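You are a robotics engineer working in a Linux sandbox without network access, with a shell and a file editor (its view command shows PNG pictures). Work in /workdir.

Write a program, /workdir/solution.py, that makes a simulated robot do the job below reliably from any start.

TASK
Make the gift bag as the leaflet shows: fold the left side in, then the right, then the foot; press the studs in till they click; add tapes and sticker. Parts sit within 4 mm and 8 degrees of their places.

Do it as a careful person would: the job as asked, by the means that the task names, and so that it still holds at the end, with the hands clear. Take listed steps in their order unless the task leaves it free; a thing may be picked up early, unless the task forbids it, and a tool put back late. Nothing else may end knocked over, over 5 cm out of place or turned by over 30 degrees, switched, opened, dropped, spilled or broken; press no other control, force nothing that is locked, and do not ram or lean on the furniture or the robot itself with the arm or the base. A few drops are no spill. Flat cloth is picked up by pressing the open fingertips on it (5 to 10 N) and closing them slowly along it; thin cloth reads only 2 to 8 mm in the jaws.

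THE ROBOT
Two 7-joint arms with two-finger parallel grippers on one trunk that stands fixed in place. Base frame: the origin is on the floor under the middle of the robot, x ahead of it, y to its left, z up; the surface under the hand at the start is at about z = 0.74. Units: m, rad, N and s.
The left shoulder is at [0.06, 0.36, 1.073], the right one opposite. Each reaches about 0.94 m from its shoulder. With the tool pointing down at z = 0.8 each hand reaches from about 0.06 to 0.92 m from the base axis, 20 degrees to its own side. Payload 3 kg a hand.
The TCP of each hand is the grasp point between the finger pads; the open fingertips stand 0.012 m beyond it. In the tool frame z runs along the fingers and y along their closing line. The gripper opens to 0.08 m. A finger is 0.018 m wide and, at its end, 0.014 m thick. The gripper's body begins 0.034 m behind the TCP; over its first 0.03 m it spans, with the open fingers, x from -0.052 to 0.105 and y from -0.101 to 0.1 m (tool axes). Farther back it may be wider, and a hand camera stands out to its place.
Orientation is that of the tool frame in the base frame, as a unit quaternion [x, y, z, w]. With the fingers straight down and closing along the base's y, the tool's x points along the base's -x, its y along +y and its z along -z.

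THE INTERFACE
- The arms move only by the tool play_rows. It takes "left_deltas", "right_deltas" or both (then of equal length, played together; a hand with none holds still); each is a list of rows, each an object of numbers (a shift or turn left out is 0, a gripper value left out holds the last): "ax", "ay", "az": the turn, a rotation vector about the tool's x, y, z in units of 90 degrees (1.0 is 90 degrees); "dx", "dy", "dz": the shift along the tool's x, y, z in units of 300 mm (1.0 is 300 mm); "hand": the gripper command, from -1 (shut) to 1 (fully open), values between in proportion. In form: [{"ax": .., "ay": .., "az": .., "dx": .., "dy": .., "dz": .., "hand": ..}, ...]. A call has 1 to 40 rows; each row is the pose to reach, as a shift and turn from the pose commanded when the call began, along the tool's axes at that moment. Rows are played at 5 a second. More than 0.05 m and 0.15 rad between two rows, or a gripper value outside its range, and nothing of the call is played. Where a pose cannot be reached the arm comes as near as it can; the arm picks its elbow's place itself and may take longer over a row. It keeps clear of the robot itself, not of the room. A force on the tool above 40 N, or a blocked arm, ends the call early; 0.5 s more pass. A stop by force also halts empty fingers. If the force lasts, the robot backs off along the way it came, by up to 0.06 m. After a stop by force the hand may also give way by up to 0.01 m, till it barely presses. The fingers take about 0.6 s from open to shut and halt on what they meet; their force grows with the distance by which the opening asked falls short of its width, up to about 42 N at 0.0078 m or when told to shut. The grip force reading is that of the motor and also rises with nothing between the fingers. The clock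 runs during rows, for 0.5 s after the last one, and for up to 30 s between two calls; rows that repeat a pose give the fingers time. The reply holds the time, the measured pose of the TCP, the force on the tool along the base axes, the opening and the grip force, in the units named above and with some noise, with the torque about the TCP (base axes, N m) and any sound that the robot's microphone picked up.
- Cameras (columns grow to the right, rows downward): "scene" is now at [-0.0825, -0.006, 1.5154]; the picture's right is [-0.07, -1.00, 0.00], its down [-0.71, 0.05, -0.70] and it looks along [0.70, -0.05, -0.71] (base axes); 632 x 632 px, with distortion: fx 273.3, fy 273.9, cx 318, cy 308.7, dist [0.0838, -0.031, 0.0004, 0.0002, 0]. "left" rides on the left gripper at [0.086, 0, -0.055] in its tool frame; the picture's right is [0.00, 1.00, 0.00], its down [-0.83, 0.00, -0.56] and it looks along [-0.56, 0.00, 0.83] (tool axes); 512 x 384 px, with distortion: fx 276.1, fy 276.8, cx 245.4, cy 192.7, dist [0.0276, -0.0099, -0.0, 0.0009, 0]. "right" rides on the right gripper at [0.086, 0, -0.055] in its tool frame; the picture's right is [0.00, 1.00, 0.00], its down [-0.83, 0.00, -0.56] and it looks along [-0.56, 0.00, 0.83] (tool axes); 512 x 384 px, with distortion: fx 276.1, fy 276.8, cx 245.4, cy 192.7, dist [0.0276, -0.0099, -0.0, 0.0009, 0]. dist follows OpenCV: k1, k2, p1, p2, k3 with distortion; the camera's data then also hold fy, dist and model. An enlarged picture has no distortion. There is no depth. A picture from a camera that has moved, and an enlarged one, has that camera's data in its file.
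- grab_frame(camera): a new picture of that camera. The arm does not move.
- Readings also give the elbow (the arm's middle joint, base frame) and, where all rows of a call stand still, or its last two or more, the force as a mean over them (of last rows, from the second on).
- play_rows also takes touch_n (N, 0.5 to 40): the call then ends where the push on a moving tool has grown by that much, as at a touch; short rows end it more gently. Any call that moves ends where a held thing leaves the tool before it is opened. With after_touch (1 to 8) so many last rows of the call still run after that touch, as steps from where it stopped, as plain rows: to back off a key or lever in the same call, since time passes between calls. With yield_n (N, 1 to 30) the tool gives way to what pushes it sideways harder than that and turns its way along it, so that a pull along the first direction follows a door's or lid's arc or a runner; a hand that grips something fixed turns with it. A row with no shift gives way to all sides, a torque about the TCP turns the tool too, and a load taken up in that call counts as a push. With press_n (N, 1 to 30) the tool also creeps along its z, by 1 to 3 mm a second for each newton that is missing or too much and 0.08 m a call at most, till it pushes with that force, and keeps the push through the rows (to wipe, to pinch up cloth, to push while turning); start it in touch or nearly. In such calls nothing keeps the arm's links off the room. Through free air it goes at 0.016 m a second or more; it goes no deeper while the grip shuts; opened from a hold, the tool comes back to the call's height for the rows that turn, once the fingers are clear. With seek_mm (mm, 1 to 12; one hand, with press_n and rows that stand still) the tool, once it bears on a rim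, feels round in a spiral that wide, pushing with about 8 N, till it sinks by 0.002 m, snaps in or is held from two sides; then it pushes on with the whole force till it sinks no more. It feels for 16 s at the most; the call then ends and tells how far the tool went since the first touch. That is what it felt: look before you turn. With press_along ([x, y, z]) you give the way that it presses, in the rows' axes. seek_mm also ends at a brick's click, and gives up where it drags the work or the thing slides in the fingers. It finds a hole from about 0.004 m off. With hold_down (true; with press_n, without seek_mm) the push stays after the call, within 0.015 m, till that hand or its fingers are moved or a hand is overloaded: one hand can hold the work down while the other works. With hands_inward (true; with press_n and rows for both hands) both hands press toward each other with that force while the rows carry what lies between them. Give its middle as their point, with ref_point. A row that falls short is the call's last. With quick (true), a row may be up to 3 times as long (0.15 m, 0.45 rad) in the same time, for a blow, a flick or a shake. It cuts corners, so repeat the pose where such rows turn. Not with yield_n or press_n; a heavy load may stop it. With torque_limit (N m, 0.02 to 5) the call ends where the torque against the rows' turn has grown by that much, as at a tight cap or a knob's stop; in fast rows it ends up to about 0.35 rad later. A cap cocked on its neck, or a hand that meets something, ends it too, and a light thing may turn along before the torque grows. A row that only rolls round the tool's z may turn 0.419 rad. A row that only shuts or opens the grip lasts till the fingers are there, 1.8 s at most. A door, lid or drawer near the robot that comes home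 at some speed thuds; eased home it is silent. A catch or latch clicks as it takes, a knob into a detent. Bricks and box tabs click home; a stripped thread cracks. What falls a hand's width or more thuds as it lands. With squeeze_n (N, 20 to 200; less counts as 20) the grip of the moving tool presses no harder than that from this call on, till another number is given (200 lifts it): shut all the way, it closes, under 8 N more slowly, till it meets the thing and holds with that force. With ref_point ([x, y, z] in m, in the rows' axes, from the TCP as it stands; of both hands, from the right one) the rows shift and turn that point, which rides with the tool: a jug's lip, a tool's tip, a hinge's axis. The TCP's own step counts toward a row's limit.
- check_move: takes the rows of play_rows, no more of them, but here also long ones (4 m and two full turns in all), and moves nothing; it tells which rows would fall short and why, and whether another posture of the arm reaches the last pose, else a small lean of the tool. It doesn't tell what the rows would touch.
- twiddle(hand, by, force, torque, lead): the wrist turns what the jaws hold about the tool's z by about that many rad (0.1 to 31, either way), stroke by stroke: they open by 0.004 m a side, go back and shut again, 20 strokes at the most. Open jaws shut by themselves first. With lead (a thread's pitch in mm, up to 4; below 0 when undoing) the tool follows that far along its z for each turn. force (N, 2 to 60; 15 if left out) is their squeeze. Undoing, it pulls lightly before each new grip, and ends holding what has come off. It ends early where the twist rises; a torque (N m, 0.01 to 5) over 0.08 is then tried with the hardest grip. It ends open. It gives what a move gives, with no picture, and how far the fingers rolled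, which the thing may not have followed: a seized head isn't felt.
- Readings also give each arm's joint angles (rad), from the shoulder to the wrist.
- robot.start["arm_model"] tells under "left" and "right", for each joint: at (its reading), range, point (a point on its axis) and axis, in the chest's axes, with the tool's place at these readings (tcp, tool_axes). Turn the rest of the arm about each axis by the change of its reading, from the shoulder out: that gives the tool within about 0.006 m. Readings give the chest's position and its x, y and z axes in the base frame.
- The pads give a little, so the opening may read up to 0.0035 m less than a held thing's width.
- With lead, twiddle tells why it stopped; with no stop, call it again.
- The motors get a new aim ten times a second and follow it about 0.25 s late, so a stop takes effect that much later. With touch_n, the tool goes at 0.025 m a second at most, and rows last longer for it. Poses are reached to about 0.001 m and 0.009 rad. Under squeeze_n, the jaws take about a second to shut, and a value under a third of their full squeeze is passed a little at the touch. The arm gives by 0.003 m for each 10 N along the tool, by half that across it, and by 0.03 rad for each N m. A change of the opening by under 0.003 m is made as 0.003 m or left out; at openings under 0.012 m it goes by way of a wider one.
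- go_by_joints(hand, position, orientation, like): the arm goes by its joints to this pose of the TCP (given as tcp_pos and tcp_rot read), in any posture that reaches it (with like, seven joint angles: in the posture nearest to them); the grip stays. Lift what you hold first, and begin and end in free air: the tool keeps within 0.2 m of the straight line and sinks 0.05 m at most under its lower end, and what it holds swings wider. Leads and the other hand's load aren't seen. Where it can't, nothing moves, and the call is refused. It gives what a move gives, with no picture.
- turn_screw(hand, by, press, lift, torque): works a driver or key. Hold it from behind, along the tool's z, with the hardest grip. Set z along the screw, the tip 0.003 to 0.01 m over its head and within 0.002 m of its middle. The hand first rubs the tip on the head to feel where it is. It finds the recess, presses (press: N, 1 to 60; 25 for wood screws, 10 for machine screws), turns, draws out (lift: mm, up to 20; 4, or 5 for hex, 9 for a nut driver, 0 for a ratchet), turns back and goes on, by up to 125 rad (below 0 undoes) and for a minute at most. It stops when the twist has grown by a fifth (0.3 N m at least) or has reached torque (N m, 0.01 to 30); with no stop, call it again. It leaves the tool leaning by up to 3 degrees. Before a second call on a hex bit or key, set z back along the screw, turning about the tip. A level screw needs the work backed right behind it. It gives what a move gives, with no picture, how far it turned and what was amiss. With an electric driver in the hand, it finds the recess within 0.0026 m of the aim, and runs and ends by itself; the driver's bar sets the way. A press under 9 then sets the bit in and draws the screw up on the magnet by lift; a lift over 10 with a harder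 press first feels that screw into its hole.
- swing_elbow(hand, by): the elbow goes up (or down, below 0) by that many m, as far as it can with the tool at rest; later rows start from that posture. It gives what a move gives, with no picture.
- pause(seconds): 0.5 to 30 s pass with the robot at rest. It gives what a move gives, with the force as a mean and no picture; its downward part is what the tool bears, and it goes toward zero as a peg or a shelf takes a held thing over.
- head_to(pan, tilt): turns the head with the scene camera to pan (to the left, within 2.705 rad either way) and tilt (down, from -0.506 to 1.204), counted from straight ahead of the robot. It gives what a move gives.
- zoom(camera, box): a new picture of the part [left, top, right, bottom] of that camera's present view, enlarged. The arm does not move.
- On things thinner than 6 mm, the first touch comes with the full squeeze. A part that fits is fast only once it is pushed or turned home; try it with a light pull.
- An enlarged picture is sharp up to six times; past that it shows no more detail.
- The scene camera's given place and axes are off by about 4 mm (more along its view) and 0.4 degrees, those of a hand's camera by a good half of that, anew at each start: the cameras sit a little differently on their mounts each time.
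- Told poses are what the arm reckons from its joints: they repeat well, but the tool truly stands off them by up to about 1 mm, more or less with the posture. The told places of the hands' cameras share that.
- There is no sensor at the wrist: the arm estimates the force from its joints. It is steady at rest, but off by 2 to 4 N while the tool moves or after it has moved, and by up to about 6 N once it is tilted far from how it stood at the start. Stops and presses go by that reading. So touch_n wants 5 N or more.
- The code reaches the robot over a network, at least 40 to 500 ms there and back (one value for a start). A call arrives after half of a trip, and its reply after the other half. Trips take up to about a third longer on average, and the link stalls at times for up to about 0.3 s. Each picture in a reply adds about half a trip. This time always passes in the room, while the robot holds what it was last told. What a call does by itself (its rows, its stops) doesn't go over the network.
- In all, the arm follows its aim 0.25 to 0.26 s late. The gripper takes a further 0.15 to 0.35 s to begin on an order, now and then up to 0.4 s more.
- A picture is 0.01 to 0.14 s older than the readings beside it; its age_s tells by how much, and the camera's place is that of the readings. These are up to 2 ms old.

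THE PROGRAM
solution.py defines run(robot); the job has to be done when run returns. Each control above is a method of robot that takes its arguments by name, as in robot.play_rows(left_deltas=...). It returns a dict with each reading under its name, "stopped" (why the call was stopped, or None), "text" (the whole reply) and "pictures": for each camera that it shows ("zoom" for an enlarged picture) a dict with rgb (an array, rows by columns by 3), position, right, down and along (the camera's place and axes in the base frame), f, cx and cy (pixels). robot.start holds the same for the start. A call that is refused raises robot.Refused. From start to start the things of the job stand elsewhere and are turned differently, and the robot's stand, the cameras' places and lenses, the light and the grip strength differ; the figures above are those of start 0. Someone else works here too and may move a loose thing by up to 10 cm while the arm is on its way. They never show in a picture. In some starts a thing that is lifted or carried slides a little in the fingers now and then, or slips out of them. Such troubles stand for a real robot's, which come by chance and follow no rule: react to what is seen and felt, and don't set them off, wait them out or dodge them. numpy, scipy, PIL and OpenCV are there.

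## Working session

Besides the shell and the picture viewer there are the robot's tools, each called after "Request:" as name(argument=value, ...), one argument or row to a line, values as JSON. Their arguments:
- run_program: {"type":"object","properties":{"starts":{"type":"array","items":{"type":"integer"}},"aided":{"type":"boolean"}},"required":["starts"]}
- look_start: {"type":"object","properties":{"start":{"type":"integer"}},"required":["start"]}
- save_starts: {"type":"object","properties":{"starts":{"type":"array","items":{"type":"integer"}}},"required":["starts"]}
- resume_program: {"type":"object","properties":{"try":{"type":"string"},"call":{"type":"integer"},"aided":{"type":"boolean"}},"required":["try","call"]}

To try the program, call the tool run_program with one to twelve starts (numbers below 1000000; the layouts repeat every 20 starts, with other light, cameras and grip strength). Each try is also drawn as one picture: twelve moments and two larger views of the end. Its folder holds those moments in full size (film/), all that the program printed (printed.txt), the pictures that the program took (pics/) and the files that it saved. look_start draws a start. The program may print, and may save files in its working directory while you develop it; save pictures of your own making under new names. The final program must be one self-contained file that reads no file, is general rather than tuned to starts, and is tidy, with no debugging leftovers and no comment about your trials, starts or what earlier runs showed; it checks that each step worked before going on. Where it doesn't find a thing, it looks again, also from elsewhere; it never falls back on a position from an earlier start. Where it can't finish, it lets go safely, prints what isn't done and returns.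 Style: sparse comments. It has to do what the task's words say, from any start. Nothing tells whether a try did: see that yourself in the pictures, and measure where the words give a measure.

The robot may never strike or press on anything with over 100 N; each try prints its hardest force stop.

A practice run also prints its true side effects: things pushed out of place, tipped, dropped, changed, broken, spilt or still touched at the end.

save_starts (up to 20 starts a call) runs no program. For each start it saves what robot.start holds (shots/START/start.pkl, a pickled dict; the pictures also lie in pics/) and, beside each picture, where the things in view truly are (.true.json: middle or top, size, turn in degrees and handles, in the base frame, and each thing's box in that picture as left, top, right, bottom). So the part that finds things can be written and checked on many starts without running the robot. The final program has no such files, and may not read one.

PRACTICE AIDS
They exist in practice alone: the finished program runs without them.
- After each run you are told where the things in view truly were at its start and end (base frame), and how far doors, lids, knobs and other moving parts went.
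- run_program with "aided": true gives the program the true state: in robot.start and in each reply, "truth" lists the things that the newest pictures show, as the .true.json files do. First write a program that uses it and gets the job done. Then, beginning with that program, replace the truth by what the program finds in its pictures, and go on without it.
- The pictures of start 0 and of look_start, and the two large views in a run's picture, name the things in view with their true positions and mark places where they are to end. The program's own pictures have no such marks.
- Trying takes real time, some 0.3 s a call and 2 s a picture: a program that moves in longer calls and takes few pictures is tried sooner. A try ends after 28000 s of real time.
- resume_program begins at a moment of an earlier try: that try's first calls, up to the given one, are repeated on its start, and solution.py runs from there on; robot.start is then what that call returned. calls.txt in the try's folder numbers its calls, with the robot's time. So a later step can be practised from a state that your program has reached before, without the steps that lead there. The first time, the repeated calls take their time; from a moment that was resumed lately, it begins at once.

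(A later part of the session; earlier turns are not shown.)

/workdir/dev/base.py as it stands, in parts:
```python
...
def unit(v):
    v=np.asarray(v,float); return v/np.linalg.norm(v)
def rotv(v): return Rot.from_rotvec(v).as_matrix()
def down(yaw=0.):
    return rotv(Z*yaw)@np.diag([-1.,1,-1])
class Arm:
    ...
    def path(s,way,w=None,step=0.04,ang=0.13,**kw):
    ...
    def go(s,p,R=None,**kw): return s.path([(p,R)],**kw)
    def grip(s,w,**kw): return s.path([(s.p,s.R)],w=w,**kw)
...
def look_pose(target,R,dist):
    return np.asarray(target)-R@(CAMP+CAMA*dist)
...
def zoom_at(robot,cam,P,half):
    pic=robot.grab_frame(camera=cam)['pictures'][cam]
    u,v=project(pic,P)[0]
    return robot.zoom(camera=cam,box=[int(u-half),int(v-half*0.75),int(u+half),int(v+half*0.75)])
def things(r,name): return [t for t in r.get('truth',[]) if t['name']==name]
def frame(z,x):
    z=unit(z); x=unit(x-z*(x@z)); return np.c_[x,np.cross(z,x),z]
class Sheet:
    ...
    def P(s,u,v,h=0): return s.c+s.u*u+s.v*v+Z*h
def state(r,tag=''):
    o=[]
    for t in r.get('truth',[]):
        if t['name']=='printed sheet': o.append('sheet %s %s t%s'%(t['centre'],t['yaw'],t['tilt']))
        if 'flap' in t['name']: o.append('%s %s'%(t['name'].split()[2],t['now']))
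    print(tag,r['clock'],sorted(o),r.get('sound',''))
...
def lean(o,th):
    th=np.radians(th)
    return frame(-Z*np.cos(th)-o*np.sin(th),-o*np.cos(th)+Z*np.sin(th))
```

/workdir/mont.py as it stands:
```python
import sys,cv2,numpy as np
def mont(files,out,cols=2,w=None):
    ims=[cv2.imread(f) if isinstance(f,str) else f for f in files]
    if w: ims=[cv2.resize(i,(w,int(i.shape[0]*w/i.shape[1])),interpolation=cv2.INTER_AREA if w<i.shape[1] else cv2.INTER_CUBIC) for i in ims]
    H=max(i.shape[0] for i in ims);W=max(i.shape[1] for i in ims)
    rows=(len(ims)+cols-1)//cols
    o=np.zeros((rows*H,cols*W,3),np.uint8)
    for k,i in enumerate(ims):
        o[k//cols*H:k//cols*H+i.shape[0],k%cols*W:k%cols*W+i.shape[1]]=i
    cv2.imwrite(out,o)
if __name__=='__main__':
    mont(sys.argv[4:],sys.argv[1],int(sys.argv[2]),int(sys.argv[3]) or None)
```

View /tmp/a.png

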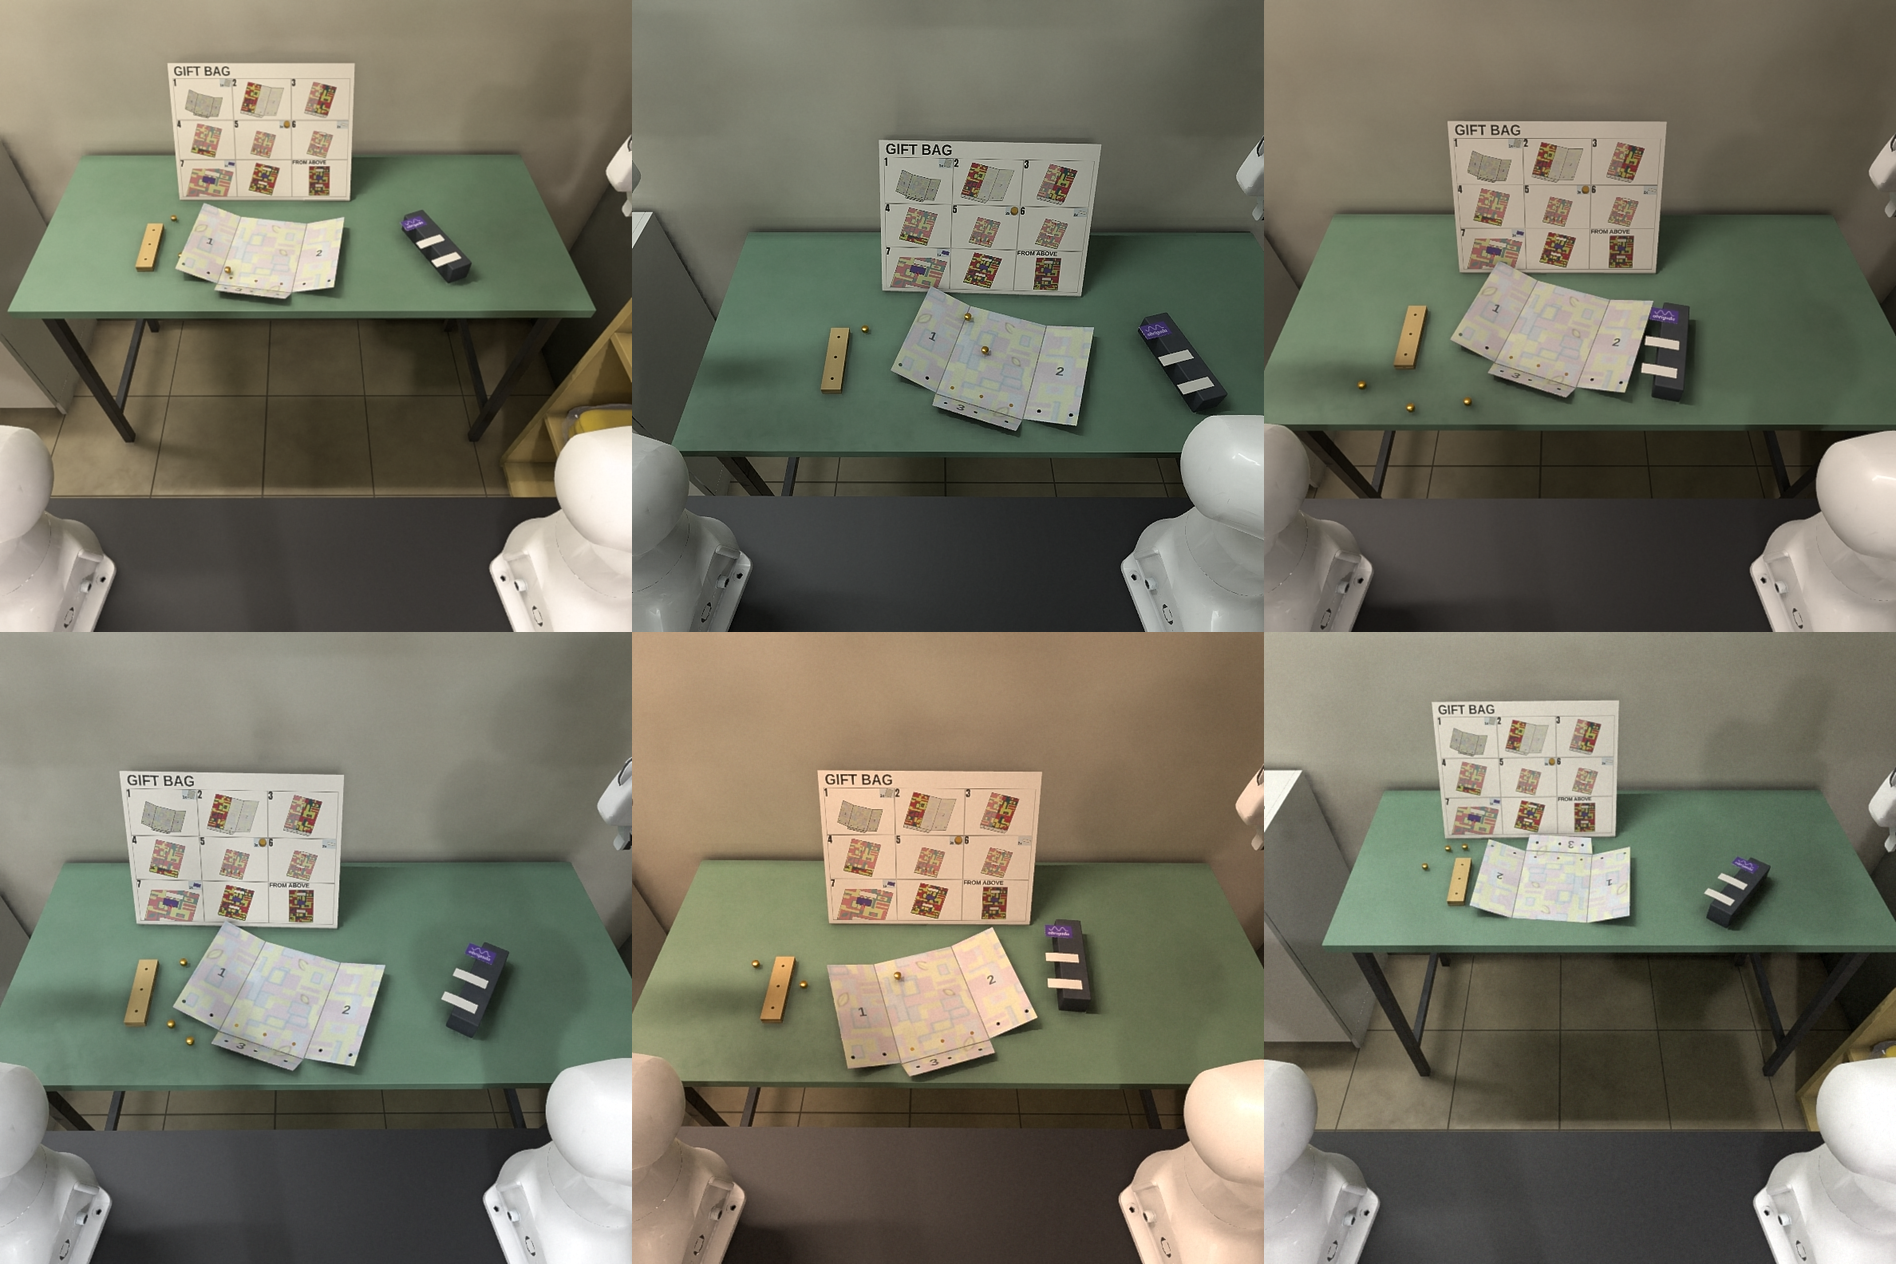

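View /tmp/b.png

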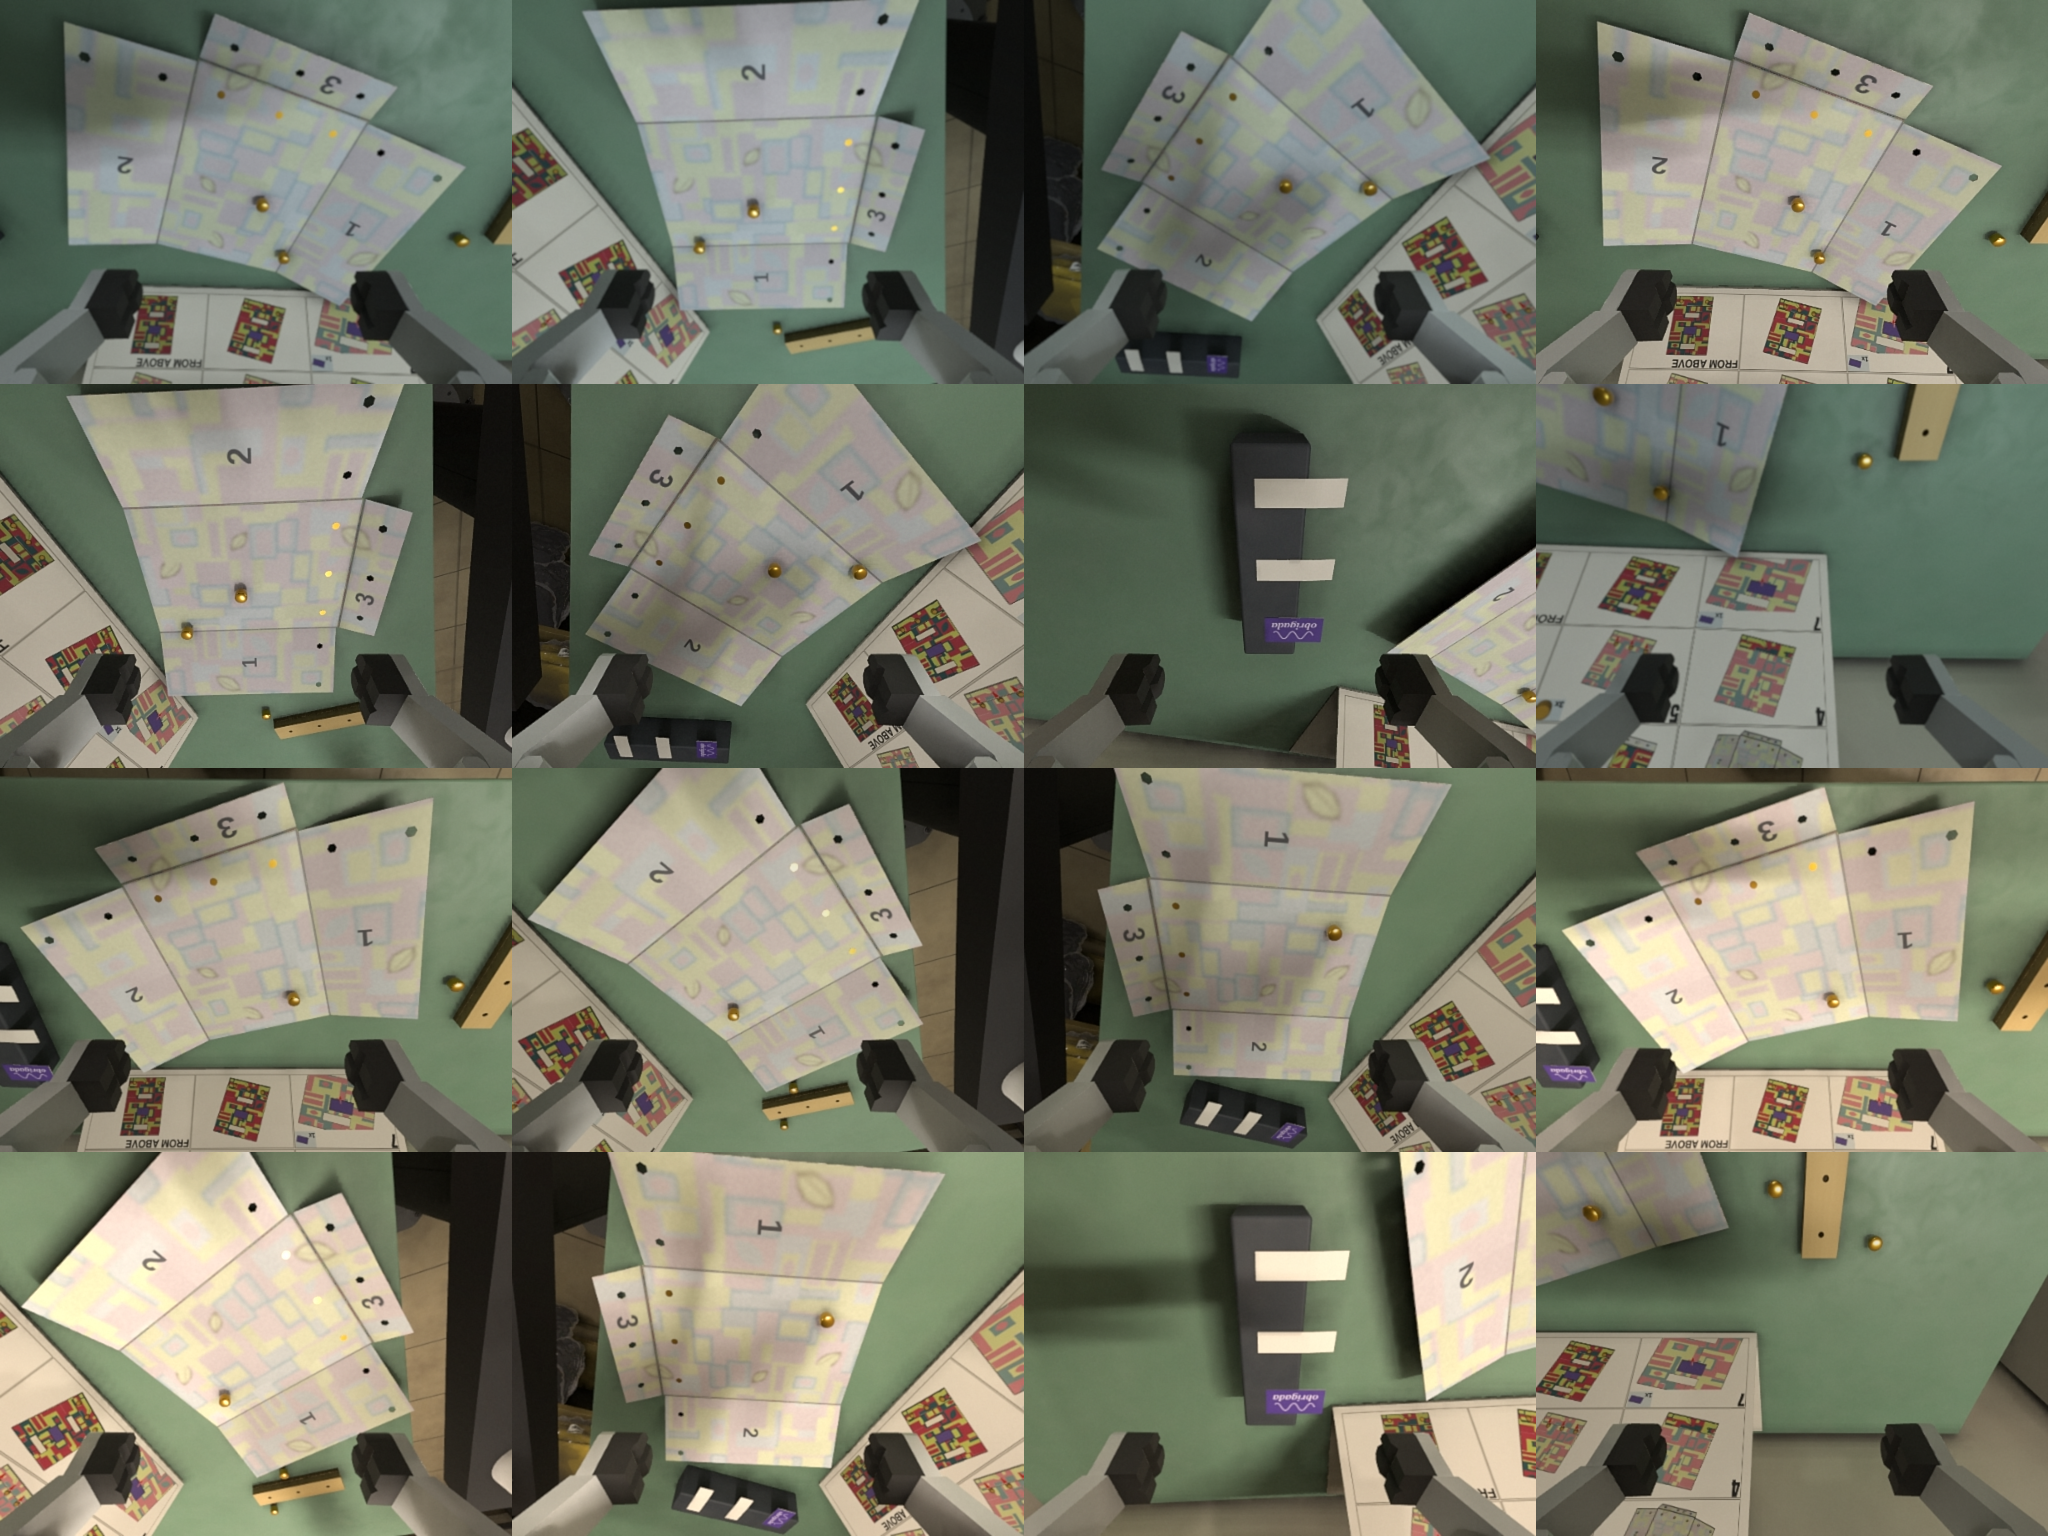

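```bash
cd /workdir; for d in runs/00[2-9]* runs/01[0-8]*; do echo $d $(ls $d/pics/*zoom.png 2>/dev/null | wc -l); done; cat dev/e8.py | head -30; python3 mont.py /tmp/a.png 4 480 $(ls runs/016_start4/pics/*zoom.png | head -12)
```

```text
runs/002_start1 0
runs/003_start1 7
runs/004_start1 4
runs/005_start4 4
runs/006_start4 9
runs/007_start4 4
runs/008_start4 0
runs/009_start4 0
runs/010_start4 3
runs/011_start4 0
runs/012_start4 0
runs/013_start4 8
runs/014_start4 9
runs/015_start4 1
runs/016_start4 9
runs/017_start4 9
runs/018_start4 12
def run(robot):
    L,R=Arm(robot,'left'),Arm(robot,'right')
    s=np.array(things(robot.start,'gold press stud')[0]['centre'])
    R.go([0.45,-0.3,1.05])
    L.go(look_pose(s,down(),0.16),down(),w=0.03); zoom_at(robot,'left',s,45)
    Rr=rotv([0,-0.75,0])@down()
    L.go(s+[-0.06,0,0.045],Rr); L.st(); zoom_at(robot,'left',s,45)
    L.go(s+Z*0.06,down()); L.go(s+Z*0.009,step=0.01); zoom_at(robot,'left',s,60)
    L.grip(0,squeeze_n=30); L.st()
    L.go(s+Z*0.1); zoom_at(robot,'left',L.pos+L.rot[:,2]*0.009,60)
    print(things(L.r,'gold press stud')[0])
    Rr=rotv([0,-1.2,0])@down()
    L.go([0.5,0.1,1.0],rotv([-1.3,0,0])@down()); L.st()
    snap(robot,L.pos,0.04)
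    R.go(look_pose(L.pos,down(1.57),0.24),down(1.57)); R.st()
    zoom_at(robot,'right',L.pos,42)
    R.go([0.45,-0.3,1.05],down());L.go([0.45,0.3,1.05],down())
    snap(robot,np.array([0.76,-0.14,0.79]),0.055)
    snap(robot,np.array([0.826,0,0.87]),0.25)
```

View /tmp/a.png

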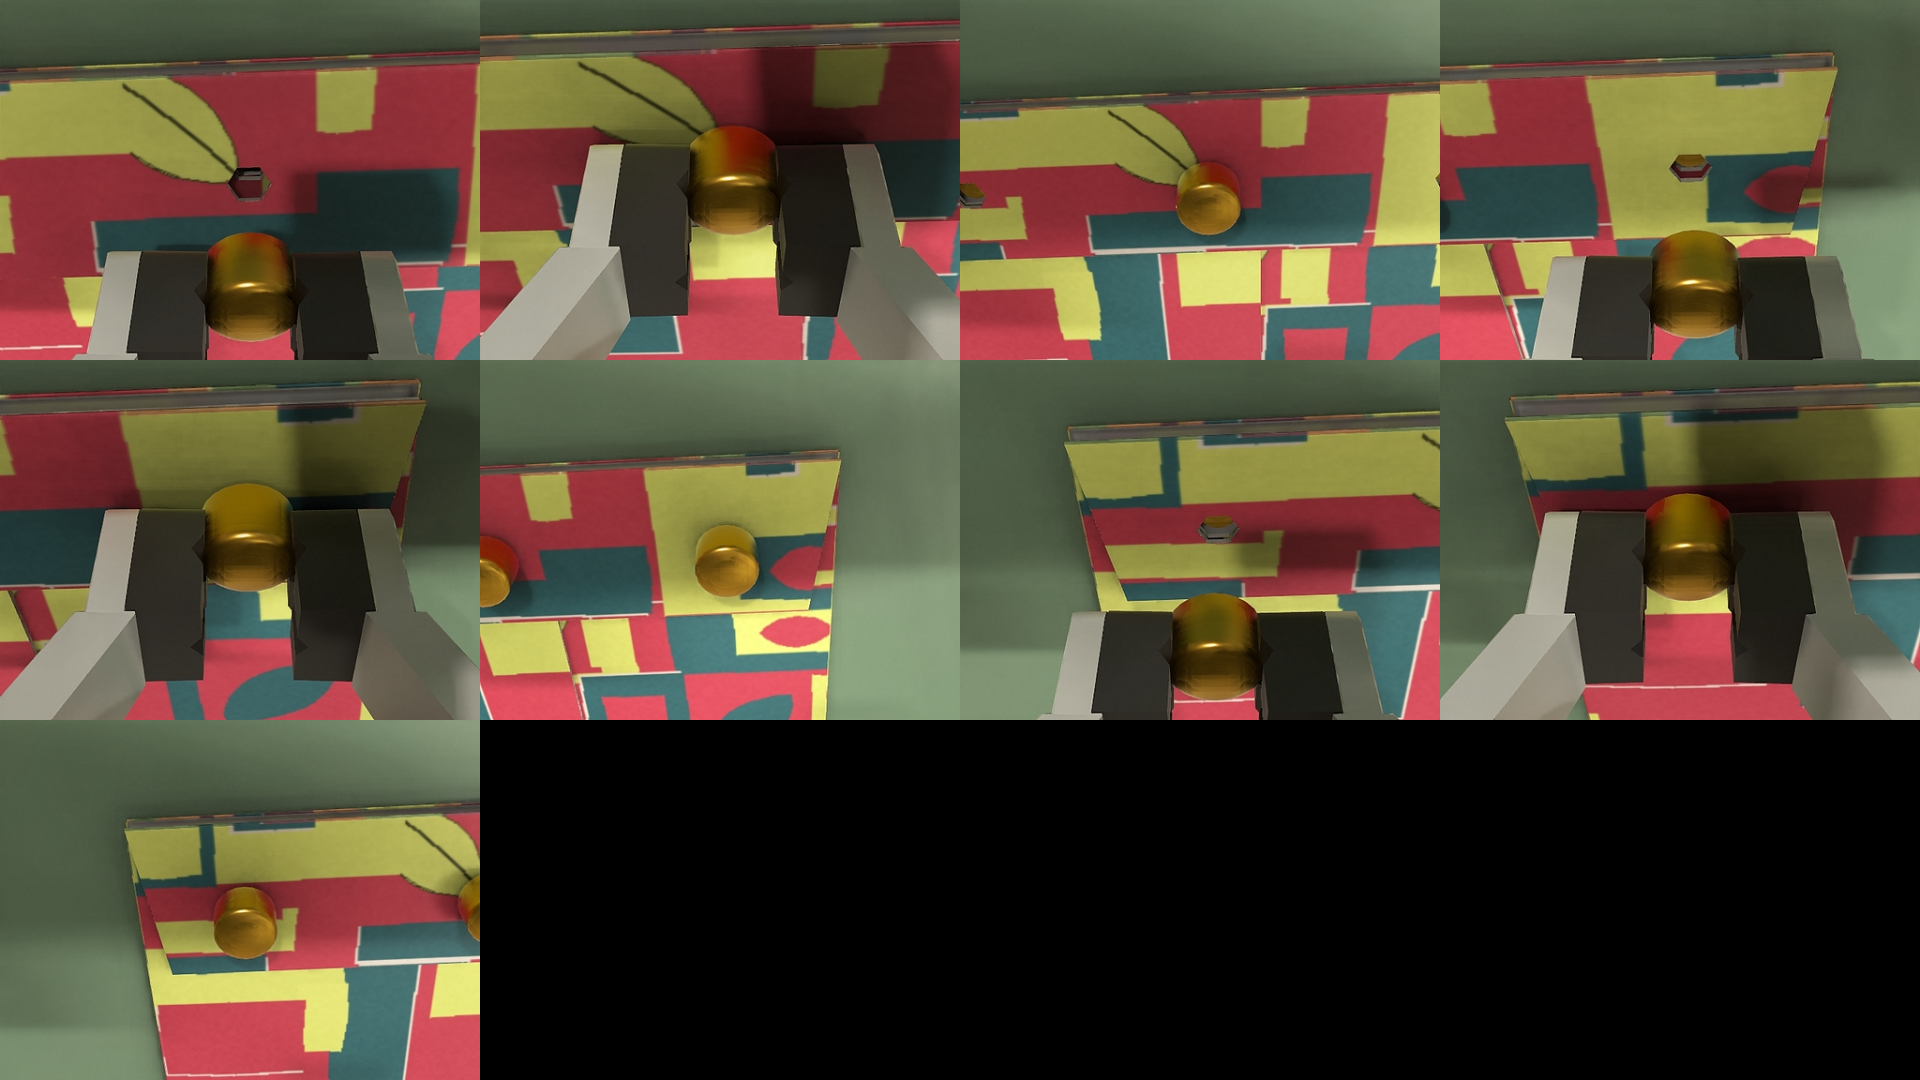

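```bash
cd /workdir; cat > dev/e12.py <<'E'
def run(robot):
    L,R=Arm(robot,'left'),Arm(robot,'right')
    for A,s in ((L,1),(R,-1)):
        A.path([(np.r_[A.p[:2],1.1],None),([0.42,0.48*s,1.1],down())],w=0.08)
    S=Sheet(robot.start); c=S.c.copy()
    A=R
    def st(tag):
        r=robot.grab_frame(camera='scene'); t=things(r,'printed sheet')[0]
        print(tag,t['centre'],t['yaw'],t['tilt'],'hand',A.pos,A.force,[x['now'] for x in r['truth'] if 'flap' in x['name']])
    A.path([(c+Z*0.15,down(0.)),(c+Z*0.02,down(0.))])
    for deep,dy,yaw in ((0.001,[-0.07,-0.06,0],0),(0.001,[0,0,0],0.7),(0.003,[0,0,0],1.4),(0.006,[0,0,0],2.1),(0.002,[0,0,0],3.1),(0.002,[0.03,0.0,0],2.6)):
        p=A.p.copy(); p[2]=0.741+0.012-deep
        A.go(p,step=0.004); A.path([(p+dy,down(yaw))],step=0.01,ang=0.08); st('%s %.0f'%(deep,np.degrees(yaw)))
    A.go(A.p+Z*0.05); st('up')
E
cat dev/base.py dev/e12.py > solution.py
```

```text
(no output)
```

Request:
run_program(
  starts=[28],
  aided=true,
)

```text
start 28: the program ran to its end; ended at 32 s after 23 calls; force stops 0; side effects: none; picture: runs/020_start28/film.png
truly, at the start (base frame, m): printed sheet middle [0.715, 0.027, 0.74], turned 85.0 degrees; white tape strip middle [0.631, -0.319, 0.785], turned -129.0 degrees; white tape strip middle [0.678, -0.357, 0.785], turned -129.0 degrees; purple sticker middle [0.73, -0.396, 0.786], turned -129.0 degrees; gold press stud middle [0.767, 0.328, 0.747], turned -34.0 degrees; gold press stud middle [0.831, 0.284, 0.747], turned 145.0 degrees; gold press stud middle [0.837, 0.244, 0.747], turned 92.0 degrees; printed sheet left flap middle [0.703, -0.096, 0.756], turned to 19.5 degrees (shut 180.0, open 0.0); tape strip holder middle [0.669, -0.376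, 0.762], turned -129.0 degrees; stud holder middle [0.718, 0.24, 0.748], turned -90.0 degrees; printed sheet right flap middle [0.725, 0.15, 0.756], turned to 19.5 degrees (shut 180.0, open 0.0); printed sheet foot flap middle [0.843, 0.016, 0.751], turned to 32.0 degrees (shut 180.0, open 0.0)
truly, at the end (base frame, m): printed sheet middle [0.684, -0.017, 0.74], turned 95.0 degrees; white tape strip middle [0.631, -0.319, 0.785], turned -129.0 degrees; white tape strip middle [0.678, -0.357, 0.785], turned -129.0 degrees; purple sticker middle [0.73, -0.396, 0.786], turned -129.0 degrees; gold press stud middle [0.767, 0.328, 0.747], turned -34.0 degrees; gold press stud middle [0.831, 0.284, 0.747], turned 145.0 degrees; gold press stud middle [0.837, 0.244, 0.747], turned 92.0 degrees; printed sheet left flap middle [0.692, -0.142, 0.748], turned to 8.8 degrees (shut 180.0, open 0.0); printed sheet right flap middle [0.672, 0.107, 0.756], turned to 19.2 degrees (shut 180.0, open 0.0); printed sheet foot flap middle [0.811, -0.006, 0.751], turned to 32.0 degrees (shut 180.0, open 0.0); stud holder middle [0.718, 0.24, 0.748], turned -90.0 degrees; leaflet middle [0.975, 0.09, 0.873], turned -89.0 degrees; tape strip holder middle [0.669, -0.376, 0.762], turned -129.0 degrees
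truly, parts that move: printed sheet left flap turns from 180 (shut) to 0 (open) degrees: 19.5 at the start, 7.3 to 19.5 on the way, 8.8 at the end; printed sheet right flap turns from 180 (shut) to 0 (open) degrees: 19.5 at the start, 19.1 to 19.5 on the way, 19.2 at the end; printed sheet foot flap turns from 180 (shut) to 0 (open) degrees: 32 at the start, 32 to 32 on the way, 32 at the end
0.001 0 [0.676, -0.006, 0.74] 85.0 0 hand [ 0.6453 -0.0325  0.7535] [1.6 2.4 3.7] [7.3, 19.4, 32.0]
0.001 40 [0.671, -0.005, 0.74] 89.0 0 hand [ 0.6444 -0.0325  0.7534] [-0.2  0.7  2.3] [7.6, 19.3, 32.0]
0.003 80 [0.668, -0.011, 0.74] 91.0 0 hand [ 0.6456 -0.0324  0.7535] [-0.4  0.9  7. ] [8.1, 19.2, 32.0]
0.006 120 [0.668, -0.015, 0.74] 94.0 0 hand [ 0.6457 -0.0312  0.7533] [-1.1  3.3 12.3] [8.4, 19.2, 32.0]
0.002 178 [0.667, -0.015, 0.74] 97.0 0 hand [ 0.6449 -0.0326  0.7534] [-0.4  1.6  5.2] [8.6, 19.1, 32.0]
0.002 149 [0.684, -0.017, 0.74] 95.0 0 hand [ 0.6752 -0.0328  0.7536] [-3.3  1.4  7. ] [8.8, 32.0, 19.2]
up [0.684, -0.017, 0.74] 95.0 0 hand [ 0.675  -0.0327  0.8008] [0.4 0.  0.1] [8.8, 19.2, 32.0]
```

```bash
cd /workdir; cat > dev/e12.py <<'E'
def tilt(d,th): return frame(-Z*np.cos(np.radians(th))+d*np.sin(np.radians(th)),-np.cross(Z,d))
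def run(robot):
    L,R=Arm(robot,'left'),Arm(robot,'right')
    for A,s in ((L,1),(R,-1)):
        A.path([(np.r_[A.p[:2],1.1],None),([0.42,0.48*s,1.1],down())],w=0.08)
    A=R; X=np.array([1.,0,0]);Y=np.array([0,1.,0])
    def sheet():
        return Sheet(robot.grab_frame(camera='scene'))
    def low(Rm,w):
        return min([Rm@np.array([x,y,0.012]) for x in (-.009,.009) for y in (-w/2-.014,w/2+.014)],key=lambda q:round(q[2],5))
    sg=-1
    for tag,Rm,w,deep,step in (('flat shut',down(),0,.002,.01),('flat open slow',down(),.04,.002,.002),('lean20',lean(-Y,20),.03,.002,.01),('lean35',lean(-Y,35),.05,.002,.01),('lean35 hard',lean(-Y,35),.05,.006,.01),('tilt8 shut',tilt(Y,8),0,.002,.01),('flat light',down(),.04,.0003,.01)):
        S=sheet(); p=S.c.copy(); p[2]-=low(Rm,w)[2]+deep
        A.path([(p+Z*0.08,Rm),(p+Z*0.01,Rm)],w=w); A.go(p,step=0.004); F=A.force
        A.go(p+Y*0.04*sg,step=step); F2=A.force; A.go(A.p+Z*0.08); S2=sheet()
        print(tag,(S2.c-S.c)*sg/0.04,F,F2); sg=-sg
E
cat dev/base.py dev/e12.py > solution.py
```

```text
(no output)
```

Request:
run_program(
  starts=[24,32],
  aided=true,
)

```text
start 24: the program ran to its end; ended at 59 s after 44 calls; force stops 0; side effects: none; picture: runs/021_start24/film.png
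truly, at the start (base frame, m): printed sheet middle [0.562, 0.043, 0.74], turned -88.0 degrees; white tape strip middle [0.464, -0.299, 0.785], turned -120.0 degrees; white tape strip middle [0.516, -0.329, 0.785], turned -120.0 degrees; purple sticker middle [0.573, -0.36, 0.786], turned -120.0 degrees; gold press stud middle [0.484, 0.315, 0.747], turned 121.0 degrees; gold press stud middle [0.643, 0.352, 0.747], turned 152.0 degrees; gold press stud middle [0.661, 0.234, 0.747], turned -44.0 degrees; stud holder middle [0.568, 0.29, 0.748], turned -90.0 degrees; printed sheet left flap middle [0.559, 0.166, 0.756], turned to 19.7 degrees (shut 180.0, open 0.0); tape strip holder middle [0.51, -0.349, 0.762], turned -120.0 degrees; printed sheet right flap middle [0.569, -0.081, 0.756], turned to 19.7 degrees (shut 180.0, open 0.0); printed sheet foot flap middle [0.435, 0.037, 0.751], turned to 32.0 degrees (shut 180.0, open 0.0); leaflet middle [0.826, -0.002, 0.873], turned -90.0 degrees
truly, at the end (base frame, m): printed sheet middle [0.568, -0.005, 0.74], turned -88.0 degrees; gold press stud middle [0.484, 0.315, 0.747], turned 121.0 degrees; gold press stud middle [0.643, 0.352, 0.747], turned 152.0 degrees; gold press stud middle [0.661, 0.234, 0.747], turned -44.0 degrees; printed sheet left flap middle [0.565, 0.119, 0.755], turned to 18.7 degrees (shut 180.0, open 0.0); printed sheet foot flap middle [0.44, -0.009, 0.751], turned to 32.0 degrees (shut 180.0, open 0.0); printed sheet right flap middle [0.574, -0.128, 0.756], turned to 19.2 degrees (shut 180.0, open 0.0); leaflet middle [0.826, -0.002, 0.873], turned -90.0 degrees; stud holder middle [0.568, 0.29, 0.748], turned -90.0 degrees
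truly, parts that move: printed sheet left flap turns from 180 (shut) to 0 (open) degrees: 19.7 at the start, 18.6 to 19.7 on the way, 18.7 at the end; printed sheet right flap turns from 180 (shut) to 0 (open) degrees: 19.7 at the start, 19.2 to 19.7 on the way, 19.2 at the end; printed sheet foot flap turns from 180 (shut) to 0 (open) degrees: 32 at the start, 32 to 32 on the way, 32 at the end
flat shut [-0.025  0.825 -0.   ] [-2.3 -1.5  6.8] [-0.2  3.4  6. ]
flat open slow [0.05 0.65 0.  ] [-1.8 -1.2  8.4] [-1.4 -4.   8.1]
lean20 [-0.025  0.725 -0.   ] [-3.  -1.7  7.3] [-1.4  2.8  7.2]
lean35 [0.025 0.6   0.   ] [-0.5 -1.1  6.1] [-1.2 -4.   6.1]
lean35 hard [-0.025  0.9   -0.   ] [-4.  -2.6 15. ] [-0.9  4.6 14. ]
tilt8 shut [0. 0. 0.] [-0.8 -0.6  2. ] [ 0.4 -1.   1. ]
flat light [-0. -0. -0.] [-0.1 -1.2  2.7] [-0.2 -2.2  1.1]

start 32: the program ran to its end; ended at 62 s after 44 calls; force stops 0; side effects: none; picture: runs/021_start32/film.png
truly, at the start (base frame, m): printed sheet middle [0.516, -0.017, 0.74], turned -78.0 degrees; white tape strip middle [0.398, -0.411, 0.785], turned -58.0 degrees; white tape strip middle [0.449, -0.38, 0.785], turned -58.0 degrees; purple sticker middle [0.503, -0.343, 0.786], turned -58.0 degrees; gold press stud middle [0.422, 0.158, 0.747], turned -130.0 degrees; gold press stud middle [0.583, -0.006, 0.748], turned 17.0 degrees; gold press stud middle [0.47, 0.283, 0.747], turned -74.0 degrees; stud holder middle [0.518, 0.24, 0.748], turned -90.0 degrees; tape strip holder middle [0.464, -0.394, 0.762], turned -58.0 degrees; printed sheet right flap middle [0.543, -0.138, 0.756], turned to 19.7 degrees (shut 180.0, open 0.0); printed sheet left flap middle [0.492, 0.104, 0.756], turned to 19.7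 degrees (shut 180.0, open 0.0); printed sheet foot flap middle [0.391, -0.044, 0.751], turned to 32.0 degrees (shut 180.0, open 0.0)
truly, at the end (base frame, m): printed sheet middle [0.521, -0.053, 0.74], turned -78.0 degrees; white tape strip middle [0.398, -0.411, 0.785], turned -58.0 degrees; gold press stud middle [0.422, 0.158, 0.747], turned -130.0 degrees; gold press stud middle [0.59, -0.044, 0.747], turned 19.0 degrees; gold press stud middle [0.47, 0.283, 0.747], turned -74.0 degrees; printed sheet left flap middle [0.497, 0.068, 0.756], turned to 19.0 degrees (shut 180.0, open 0.0); printed sheet foot flap middle [0.396, -0.079, 0.751], turned to 32.0 degrees (shut 180.0, open 0.0); printed sheet right flap middle [0.548, -0.174, 0.756], turned to 19.1 degrees (shut 180.0, open 0.0); leaflet middle [0.783, 0.004, 0.873], turned -89.0 degrees; stud holder middle [0.518, 0.24, 0.748], turned -90.0 degrees; tape strip holder middle [0.464, -0.394, 0.762], turned -58.0 degrees
truly, parts that move: printed sheet right flap turns from 180 (shut) to 0 (open) degrees: 19.7 at the start, 19.1 to 19.7 on the way, 19.1 at the end; printed sheet left flap turns from 180 (shut) to 0 (open) degrees: 19.7 at the start, 19 to 19.7 on the way, 19 at the end; printed sheet foot flap turns from 180 (shut) to 0 (open) degrees: 32 at the start, 32 to 32 on the way, 32 at the end
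flat shut [-0.05   0.525 -0.   ] [-0.9  0.3  4.4] [-1.1  3.8  5.4]
flat open slow [0.025 0.65  0.   ] [-1.4  1.4  6.5] [-0.8 -1.1  6.9]
lean20 [-0.   0.8 -0. ] [-1.   1.1  5. ] [-0.7  4.4  3.5]
lean35 [0.05  0.675 0.   ] [-1.3  0.7  6.9] [-0.6 -1.8  7.4]
lean35 hard [-0.   0.9 -0. ] [-4.   1.2 16.2] [ 0.1  7.4 15. ]
tilt8 shut [0. 0. 0.] [-0.1  1.4  1.6] [-1.2  1.4  0.5]
flat light [-0. -0. -0.] [-1.1  1.3  0.2] [-0.1  0.1 -0.7]
```

```bash
cd /workdir
cat > dev/e12.py <<'E'
def run(robot):
    L,R=Arm(robot,'left'),Arm(robot,'right')
    for A,s in ((L,1),(R,-1)):
        A.path([(np.r_[A.p[:2],1.1],None),([0.42,0.48*s,1.1],down())],w=0.08)
    A=R
    def sheet():
        r=robot.grab_frame(camera='scene'); state(r); return Sheet(r)
    S=Sheet(robot.start); p=S.c+Z*0.006
    A.path([(p+Z*0.08,None),(p+Z*0.014,None)],w=0); A.go(p,step=0.004); A.go(np.r_[0.64,-0.08,p[2]],step=0.01); A.go(A.p+Z*0.08)
    def push(A,su,sv,ang,yaw,cor=0.09):
        S=sheet(); q=S.P(0.145*su,sv*0.109); C=S.c-unit(q-S.c)*cor
        f=S.P(0.145*su,sv*(0.109+0.013)); f[2]=0.741+0.012+0.008
        sg=-su*sv; way=[]
        for a in np.radians(np.arange(-3,ang+1,3)):
            way.append((C+rotv(Z*a*sg)@(f-C),down(yaw)))
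        A.path([(way[0][0]+Z*0.1,way[0][1]),way[0]]); A.path(way); print(A.force); A.go(A.p+Z*0.1)
        S2=sheet(); a=np.arctan2(np.cross(S.u,S2.u)[2],S.u@S2.u); M=rotv(Z*a)[:2,:2]
        c=np.linalg.solve(np.eye(2)-M,S2.c[:2]-M@S.c[:2])-S.c[:2]
        print('asked',ang*sg,'got',np.degrees(a),'CoR',c@S.u[:2],c@S.v[:2])
    push(R,-1,-1,30,0)
    push(R,-1,1,30,0)
    push(R,-1,1,45,0)
E
cat dev/base.py dev/e12.py > solution.py
```

```text
(no output)
```

Request:
run_program(
  starts=[28],
  aided=true,
)

```text
start 28: the program crashed; ended at 17 s after 7 calls; force stops 0; side effects: none; picture: runs/022_start28/film.png
truly, at the start (base frame, m): printed sheet middle [0.715, 0.027, 0.74], turned 85.0 degrees; white tape strip middle [0.631, -0.319, 0.785], turned -129.0 degrees; white tape strip middle [0.678, -0.357, 0.785], turned -129.0 degrees; purple sticker middle [0.73, -0.396, 0.786], turned -129.0 degrees; gold press stud middle [0.767, 0.328, 0.747], turned -34.0 degrees; gold press stud middle [0.831, 0.284, 0.747], turned 145.0 degrees; gold press stud middle [0.837, 0.244, 0.747], turned 92.0 degrees; printed sheet left flap middle [0.703, -0.096, 0.756], turned to 19.5 degrees (shut 180.0, open 0.0); tape strip holder middle [0.669, -0.376, 0.762], turned -129.0 degrees; stud holder middle [0.718, 0.24, 0.748], turned -90.0 degrees; printed sheet right flap middle [0.725, 0.15, 0.756], turned to 19.5 degrees (shut 180.0, open 0.0); printed sheet foot flap middle [0.843, 0.016, 0.751], turned to 32.0 degrees (shut 180.0, open 0.0)
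truly, at the end (base frame, m): printed sheet middle [0.647, -0.071, 0.74], turned 86.0 degrees; white tape strip middle [0.631, -0.319, 0.785], turned -129.0 degrees; white tape strip middle [0.678, -0.357, 0.785], turned -129.0 degrees; purple sticker middle [0.73, -0.396, 0.786], turned -129.0 degrees; gold press stud middle [0.767, 0.328, 0.747], turned -34.0 degrees; gold press stud middle [0.831, 0.284, 0.747], turned 145.0 degrees; gold press stud middle [0.837, 0.244, 0.747], turned 92.0 degrees; printed sheet left flap middle [0.637, -0.194, 0.756], turned to 19.5 degrees (shut 180.0, open 0.0); printed sheet right flap middle [0.654, 0.053, 0.755], turned to 18.4 degrees (shut 180.0, open 0.0); printed sheet foot flap middle [0.774, -0.08, 0.751], turned to 32.0 degrees (shut 180.0, open 0.0); tape strip holder middle [0.669, -0.376, 0.762], turned -129.0 degrees; stud holder middle [0.718, 0.24, 0.748], turned -90.0 degrees; leaflet middle [0.975, 0.09, 0.873], turned -89.0 degrees
truly, parts that move: printed sheet left flap turns from 180 (shut) to 0 (open) degrees: 19.5 at the start, 19.5 to 19.5 on the way, 19.5 at the end; printed sheet right flap turns from 180 (shut) to 0 (open) degrees: 19.5 at the start, 18.4 to 19.5 on the way, 18.4 at the end; printed sheet foot flap turns from 180 (shut) to 0 (open) degrees: 32 at the start, 32 to 32 on the way, 32 at the end
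Traceback (most recent call last):
  File "solution.py", line 112, in run
    push(R,-1,-1,30,0)
    ~~~~^^^^^^^^^^^^^^
  File "solution.py", line 103, in push
    S=sheet(); q=S.P(0.145*su,sv*0.109); C=S.c-unit(q-S.c)*cor
  File "solution.py", line 99, in sheet
    r=robot.grab_frame(camera='scene'); state(r); return Sheet(r)
                                        ~~~~~^^^
  File "solution.py", line 83, in state
    print(tag,r['clock'],sorted(o),r.get('sound',''))
              ~^^^^^^^^^
KeyError: 'clock'
```

```bash
cd /workdir; sed -i "s/print(tag,r\['clock'\],sorted(o)/print(tag,r.get('clock'),sorted(o)/" dev/base.py; cat dev/base.py dev/e12.py > solution.py
```

```text
(no output)
```

Request:
run_program(
  starts=[28],
  aided=true,
)

```text
start 28: the program ran to its end; ended at 36 s after 21 calls; force stops 1, the hardest at 45 N; side effects: none; picture: runs/023_start28/film.png
truly, at the start (base frame, m): printed sheet middle [0.715, 0.027, 0.74], turned 85.0 degrees; white tape strip middle [0.631, -0.319, 0.785], turned -129.0 degrees; white tape strip middle [0.678, -0.357, 0.785], turned -129.0 degrees; purple sticker middle [0.73, -0.396, 0.786], turned -129.0 degrees; gold press stud middle [0.767, 0.328, 0.747], turned -34.0 degrees; gold press stud middle [0.831, 0.284, 0.747], turned 145.0 degrees; gold press stud middle [0.837, 0.244, 0.747], turned 92.0 degrees; printed sheet left flap middle [0.703, -0.096, 0.756], turned to 19.5 degrees (shut 180.0, open 0.0); tape strip holder middle [0.669, -0.376, 0.762], turned -129.0 degrees; stud holder middle [0.718, 0.24, 0.748], turned -90.0 degrees; printed sheet right flap middle [0.725, 0.15, 0.756], turned to 19.5 degrees (shut 180.0, open 0.0); printed sheet foot flap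 middle [0.843, 0.016, 0.751], turned to 32.0 degrees (shut 180.0, open 0.0)
truly, at the end (base frame, m): printed sheet middle [0.646, -0.116, 0.74], turned 105.0 degrees; white tape strip middle [0.632, -0.321, 0.785], turned -127.0 degrees; white tape strip middle [0.68, -0.358, 0.785], turned -128.0 degrees; purple sticker middle [0.732, -0.397, 0.786], turned -128.0 degrees; gold press stud middle [0.767, 0.328, 0.747], turned -34.0 degrees; gold press stud middle [0.831, 0.284, 0.747], turned 145.0 degrees; gold press stud middle [0.837, 0.244, 0.747], turned 92.0 degrees; tape strip holder middle [0.671, -0.377, 0.762], turned -128.0 degrees; printed sheet left flap middle [0.676, -0.236, 0.756], turned to 19.0 degrees (shut 180.0, open 0.0); printed sheet foot flap middle [0.77, -0.084, 0.751], turned to 32.0 degrees (shut 180.0, open 0.0); printed sheet right flap middle [0.614, 0.004, 0.755], turned to 18.4 degrees (shut 180.0, open 0.0)
truly, parts that move: printed sheet left flap turns from 180 (shut) to 0 (open) degrees: 19.5 at the start, 19 to 19.5 on the way, 19 at the end; printed sheet right flap turns from 180 (shut) to 0 (open) degrees: 19.5 at the start, 18.4 to 19.5 on the way, 18.4 at the end; printed sheet foot flap turns from 180 (shut) to 0 (open) degrees: 32 at the start, 32 to 32 on the way, 32 at the end
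 None ['foot 32.0', 'left 19.5', 'right 18.4', 'sheet [0.647, -0.071, 0.74] 86.0 t0'] 
[ 1.4  0.5 -0.6]
 None ['foot 32.0', 'left 19.1', 'right 18.4', 'sheet [0.593, -0.085, 0.74] 59.0 t0'] 
asked -30 got -27.000000000000004 CoR 0.1012888698370871 0.06337703605450595
 None ['foot 32.0', 'left 19.1', 'right 18.4', 'sheet [0.593, -0.085, 0.74] 59.0 t0'] 
[-0.6  0.3 -0.3]
 None ['foot 32.0', 'left 19.1', 'right 18.4', 'sheet [0.623, -0.131, 0.74] 87.0 t0'] 
asked 30 got 27.999999999999993 CoR 0.08709058969566633 -0.07278974799969688
 None ['foot 32.0', 'left 19.1', 'right 18.4', 'sheet [0.623, -0.131, 0.74] 87.0 t0'] 
STOP right stopped in row 10 (right hand): the force on the tool passed its limit at 45 N (the readings are from after the stop); the commanded pose is now the measured one
[-3.6  1.5  1.5]
 None ['foot 32.0', 'left 19.0', 'right 18.4', 'sheet [0.646, -0.116, 0.74] 105.0 t0'] 
asked 45 got 18.000000000000014 CoR 0.07812194881798984 0.03999653711907362
```

```bash
cd /workdir
cat > dev/e13.py <<'E'
def pitch(deg,yaw=0): return down(yaw)@rotv([0,np.radians(deg),0])
def run(robot):
    L,R=Arm(robot,'left'),Arm(robot,'right')
    for A,s in ((L,1),(R,-1)):
        A.path([(np.r_[A.p[:2],1.1],None),([0.42,0.48*s,1.1],down())],w=0.08)
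    A=L
    def see(P,tag,two=True):
        for yaw in ((0.,-1.3) if two else (0.,)):
            A.path([(A.p+Z*0.02,None),(look_pose(P,down(yaw),0.19),down(yaw))],w=0.04)
            r=zoom_at(robot,'left',P,60)
        t=min(things(r,'gold press stud'),key=lambda t:np.linalg.norm(t['centre']-P))
        print(tag,t['centre'],t['yaw'],t['tilt'],t['size'],t['foot_top_z']); return np.array(t['centre'])
    def pick(s,Rm,off=0.009):
        p=s-Rm[:,2]*off
        A.path([(p+Z*0.05,Rm),(p,Rm)],w=0.04,step=0.02); A.grip(0,squeeze_n=200); w=A.width; A.go(p+Z*0.04); print('w',w,A.width)
    def put(s,Rm,off=0.009):
        p=s-Rm[:,2]*off
        A.path([(p+Z*0.04,Rm),(p+Z*0.005,Rm)]); A.go(p,step=0.003); print('F',A.force); A.grip(0.04); A.go(p+Z*0.04,step=0.02)
    print('camera up if >0',pitch(30)[2,0])
    spot=np.array([0.45,0.07,0.747])
    s=see(np.array([0.58,0.01,0.747]),'start')
    for h in (0,0.004,0.03):
        pick(s,down(),0.0105); put(spot+Z*h,down(),0.0105); s=see(spot,'drop %g'%h,False)
    s=see(np.array([0.52,-0.11,0.748]),'upside')
    spot=np.array([0.55,0.06,0.7495])
    pick(s,pitch(-20),0.006); put(spot,pitch(45),0.006); s=see(spot,'turn1')
    spot=np.array([0.55,0.06,0.749])
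    pick(s,pitch(-20),0.006); put(spot,pitch(45),0.006); s=see(spot,'turn2')
E
cat dev/base.py dev/e13.py > solution.py; python3 -c "
exec(open('/workdir/solution.py').read())
print(pitch(30))"
```

```text
[[-0.866  0.    -0.5  ]
 [ 0.     1.     0.   ]
 [ 0.5    0.    -0.866]]
```

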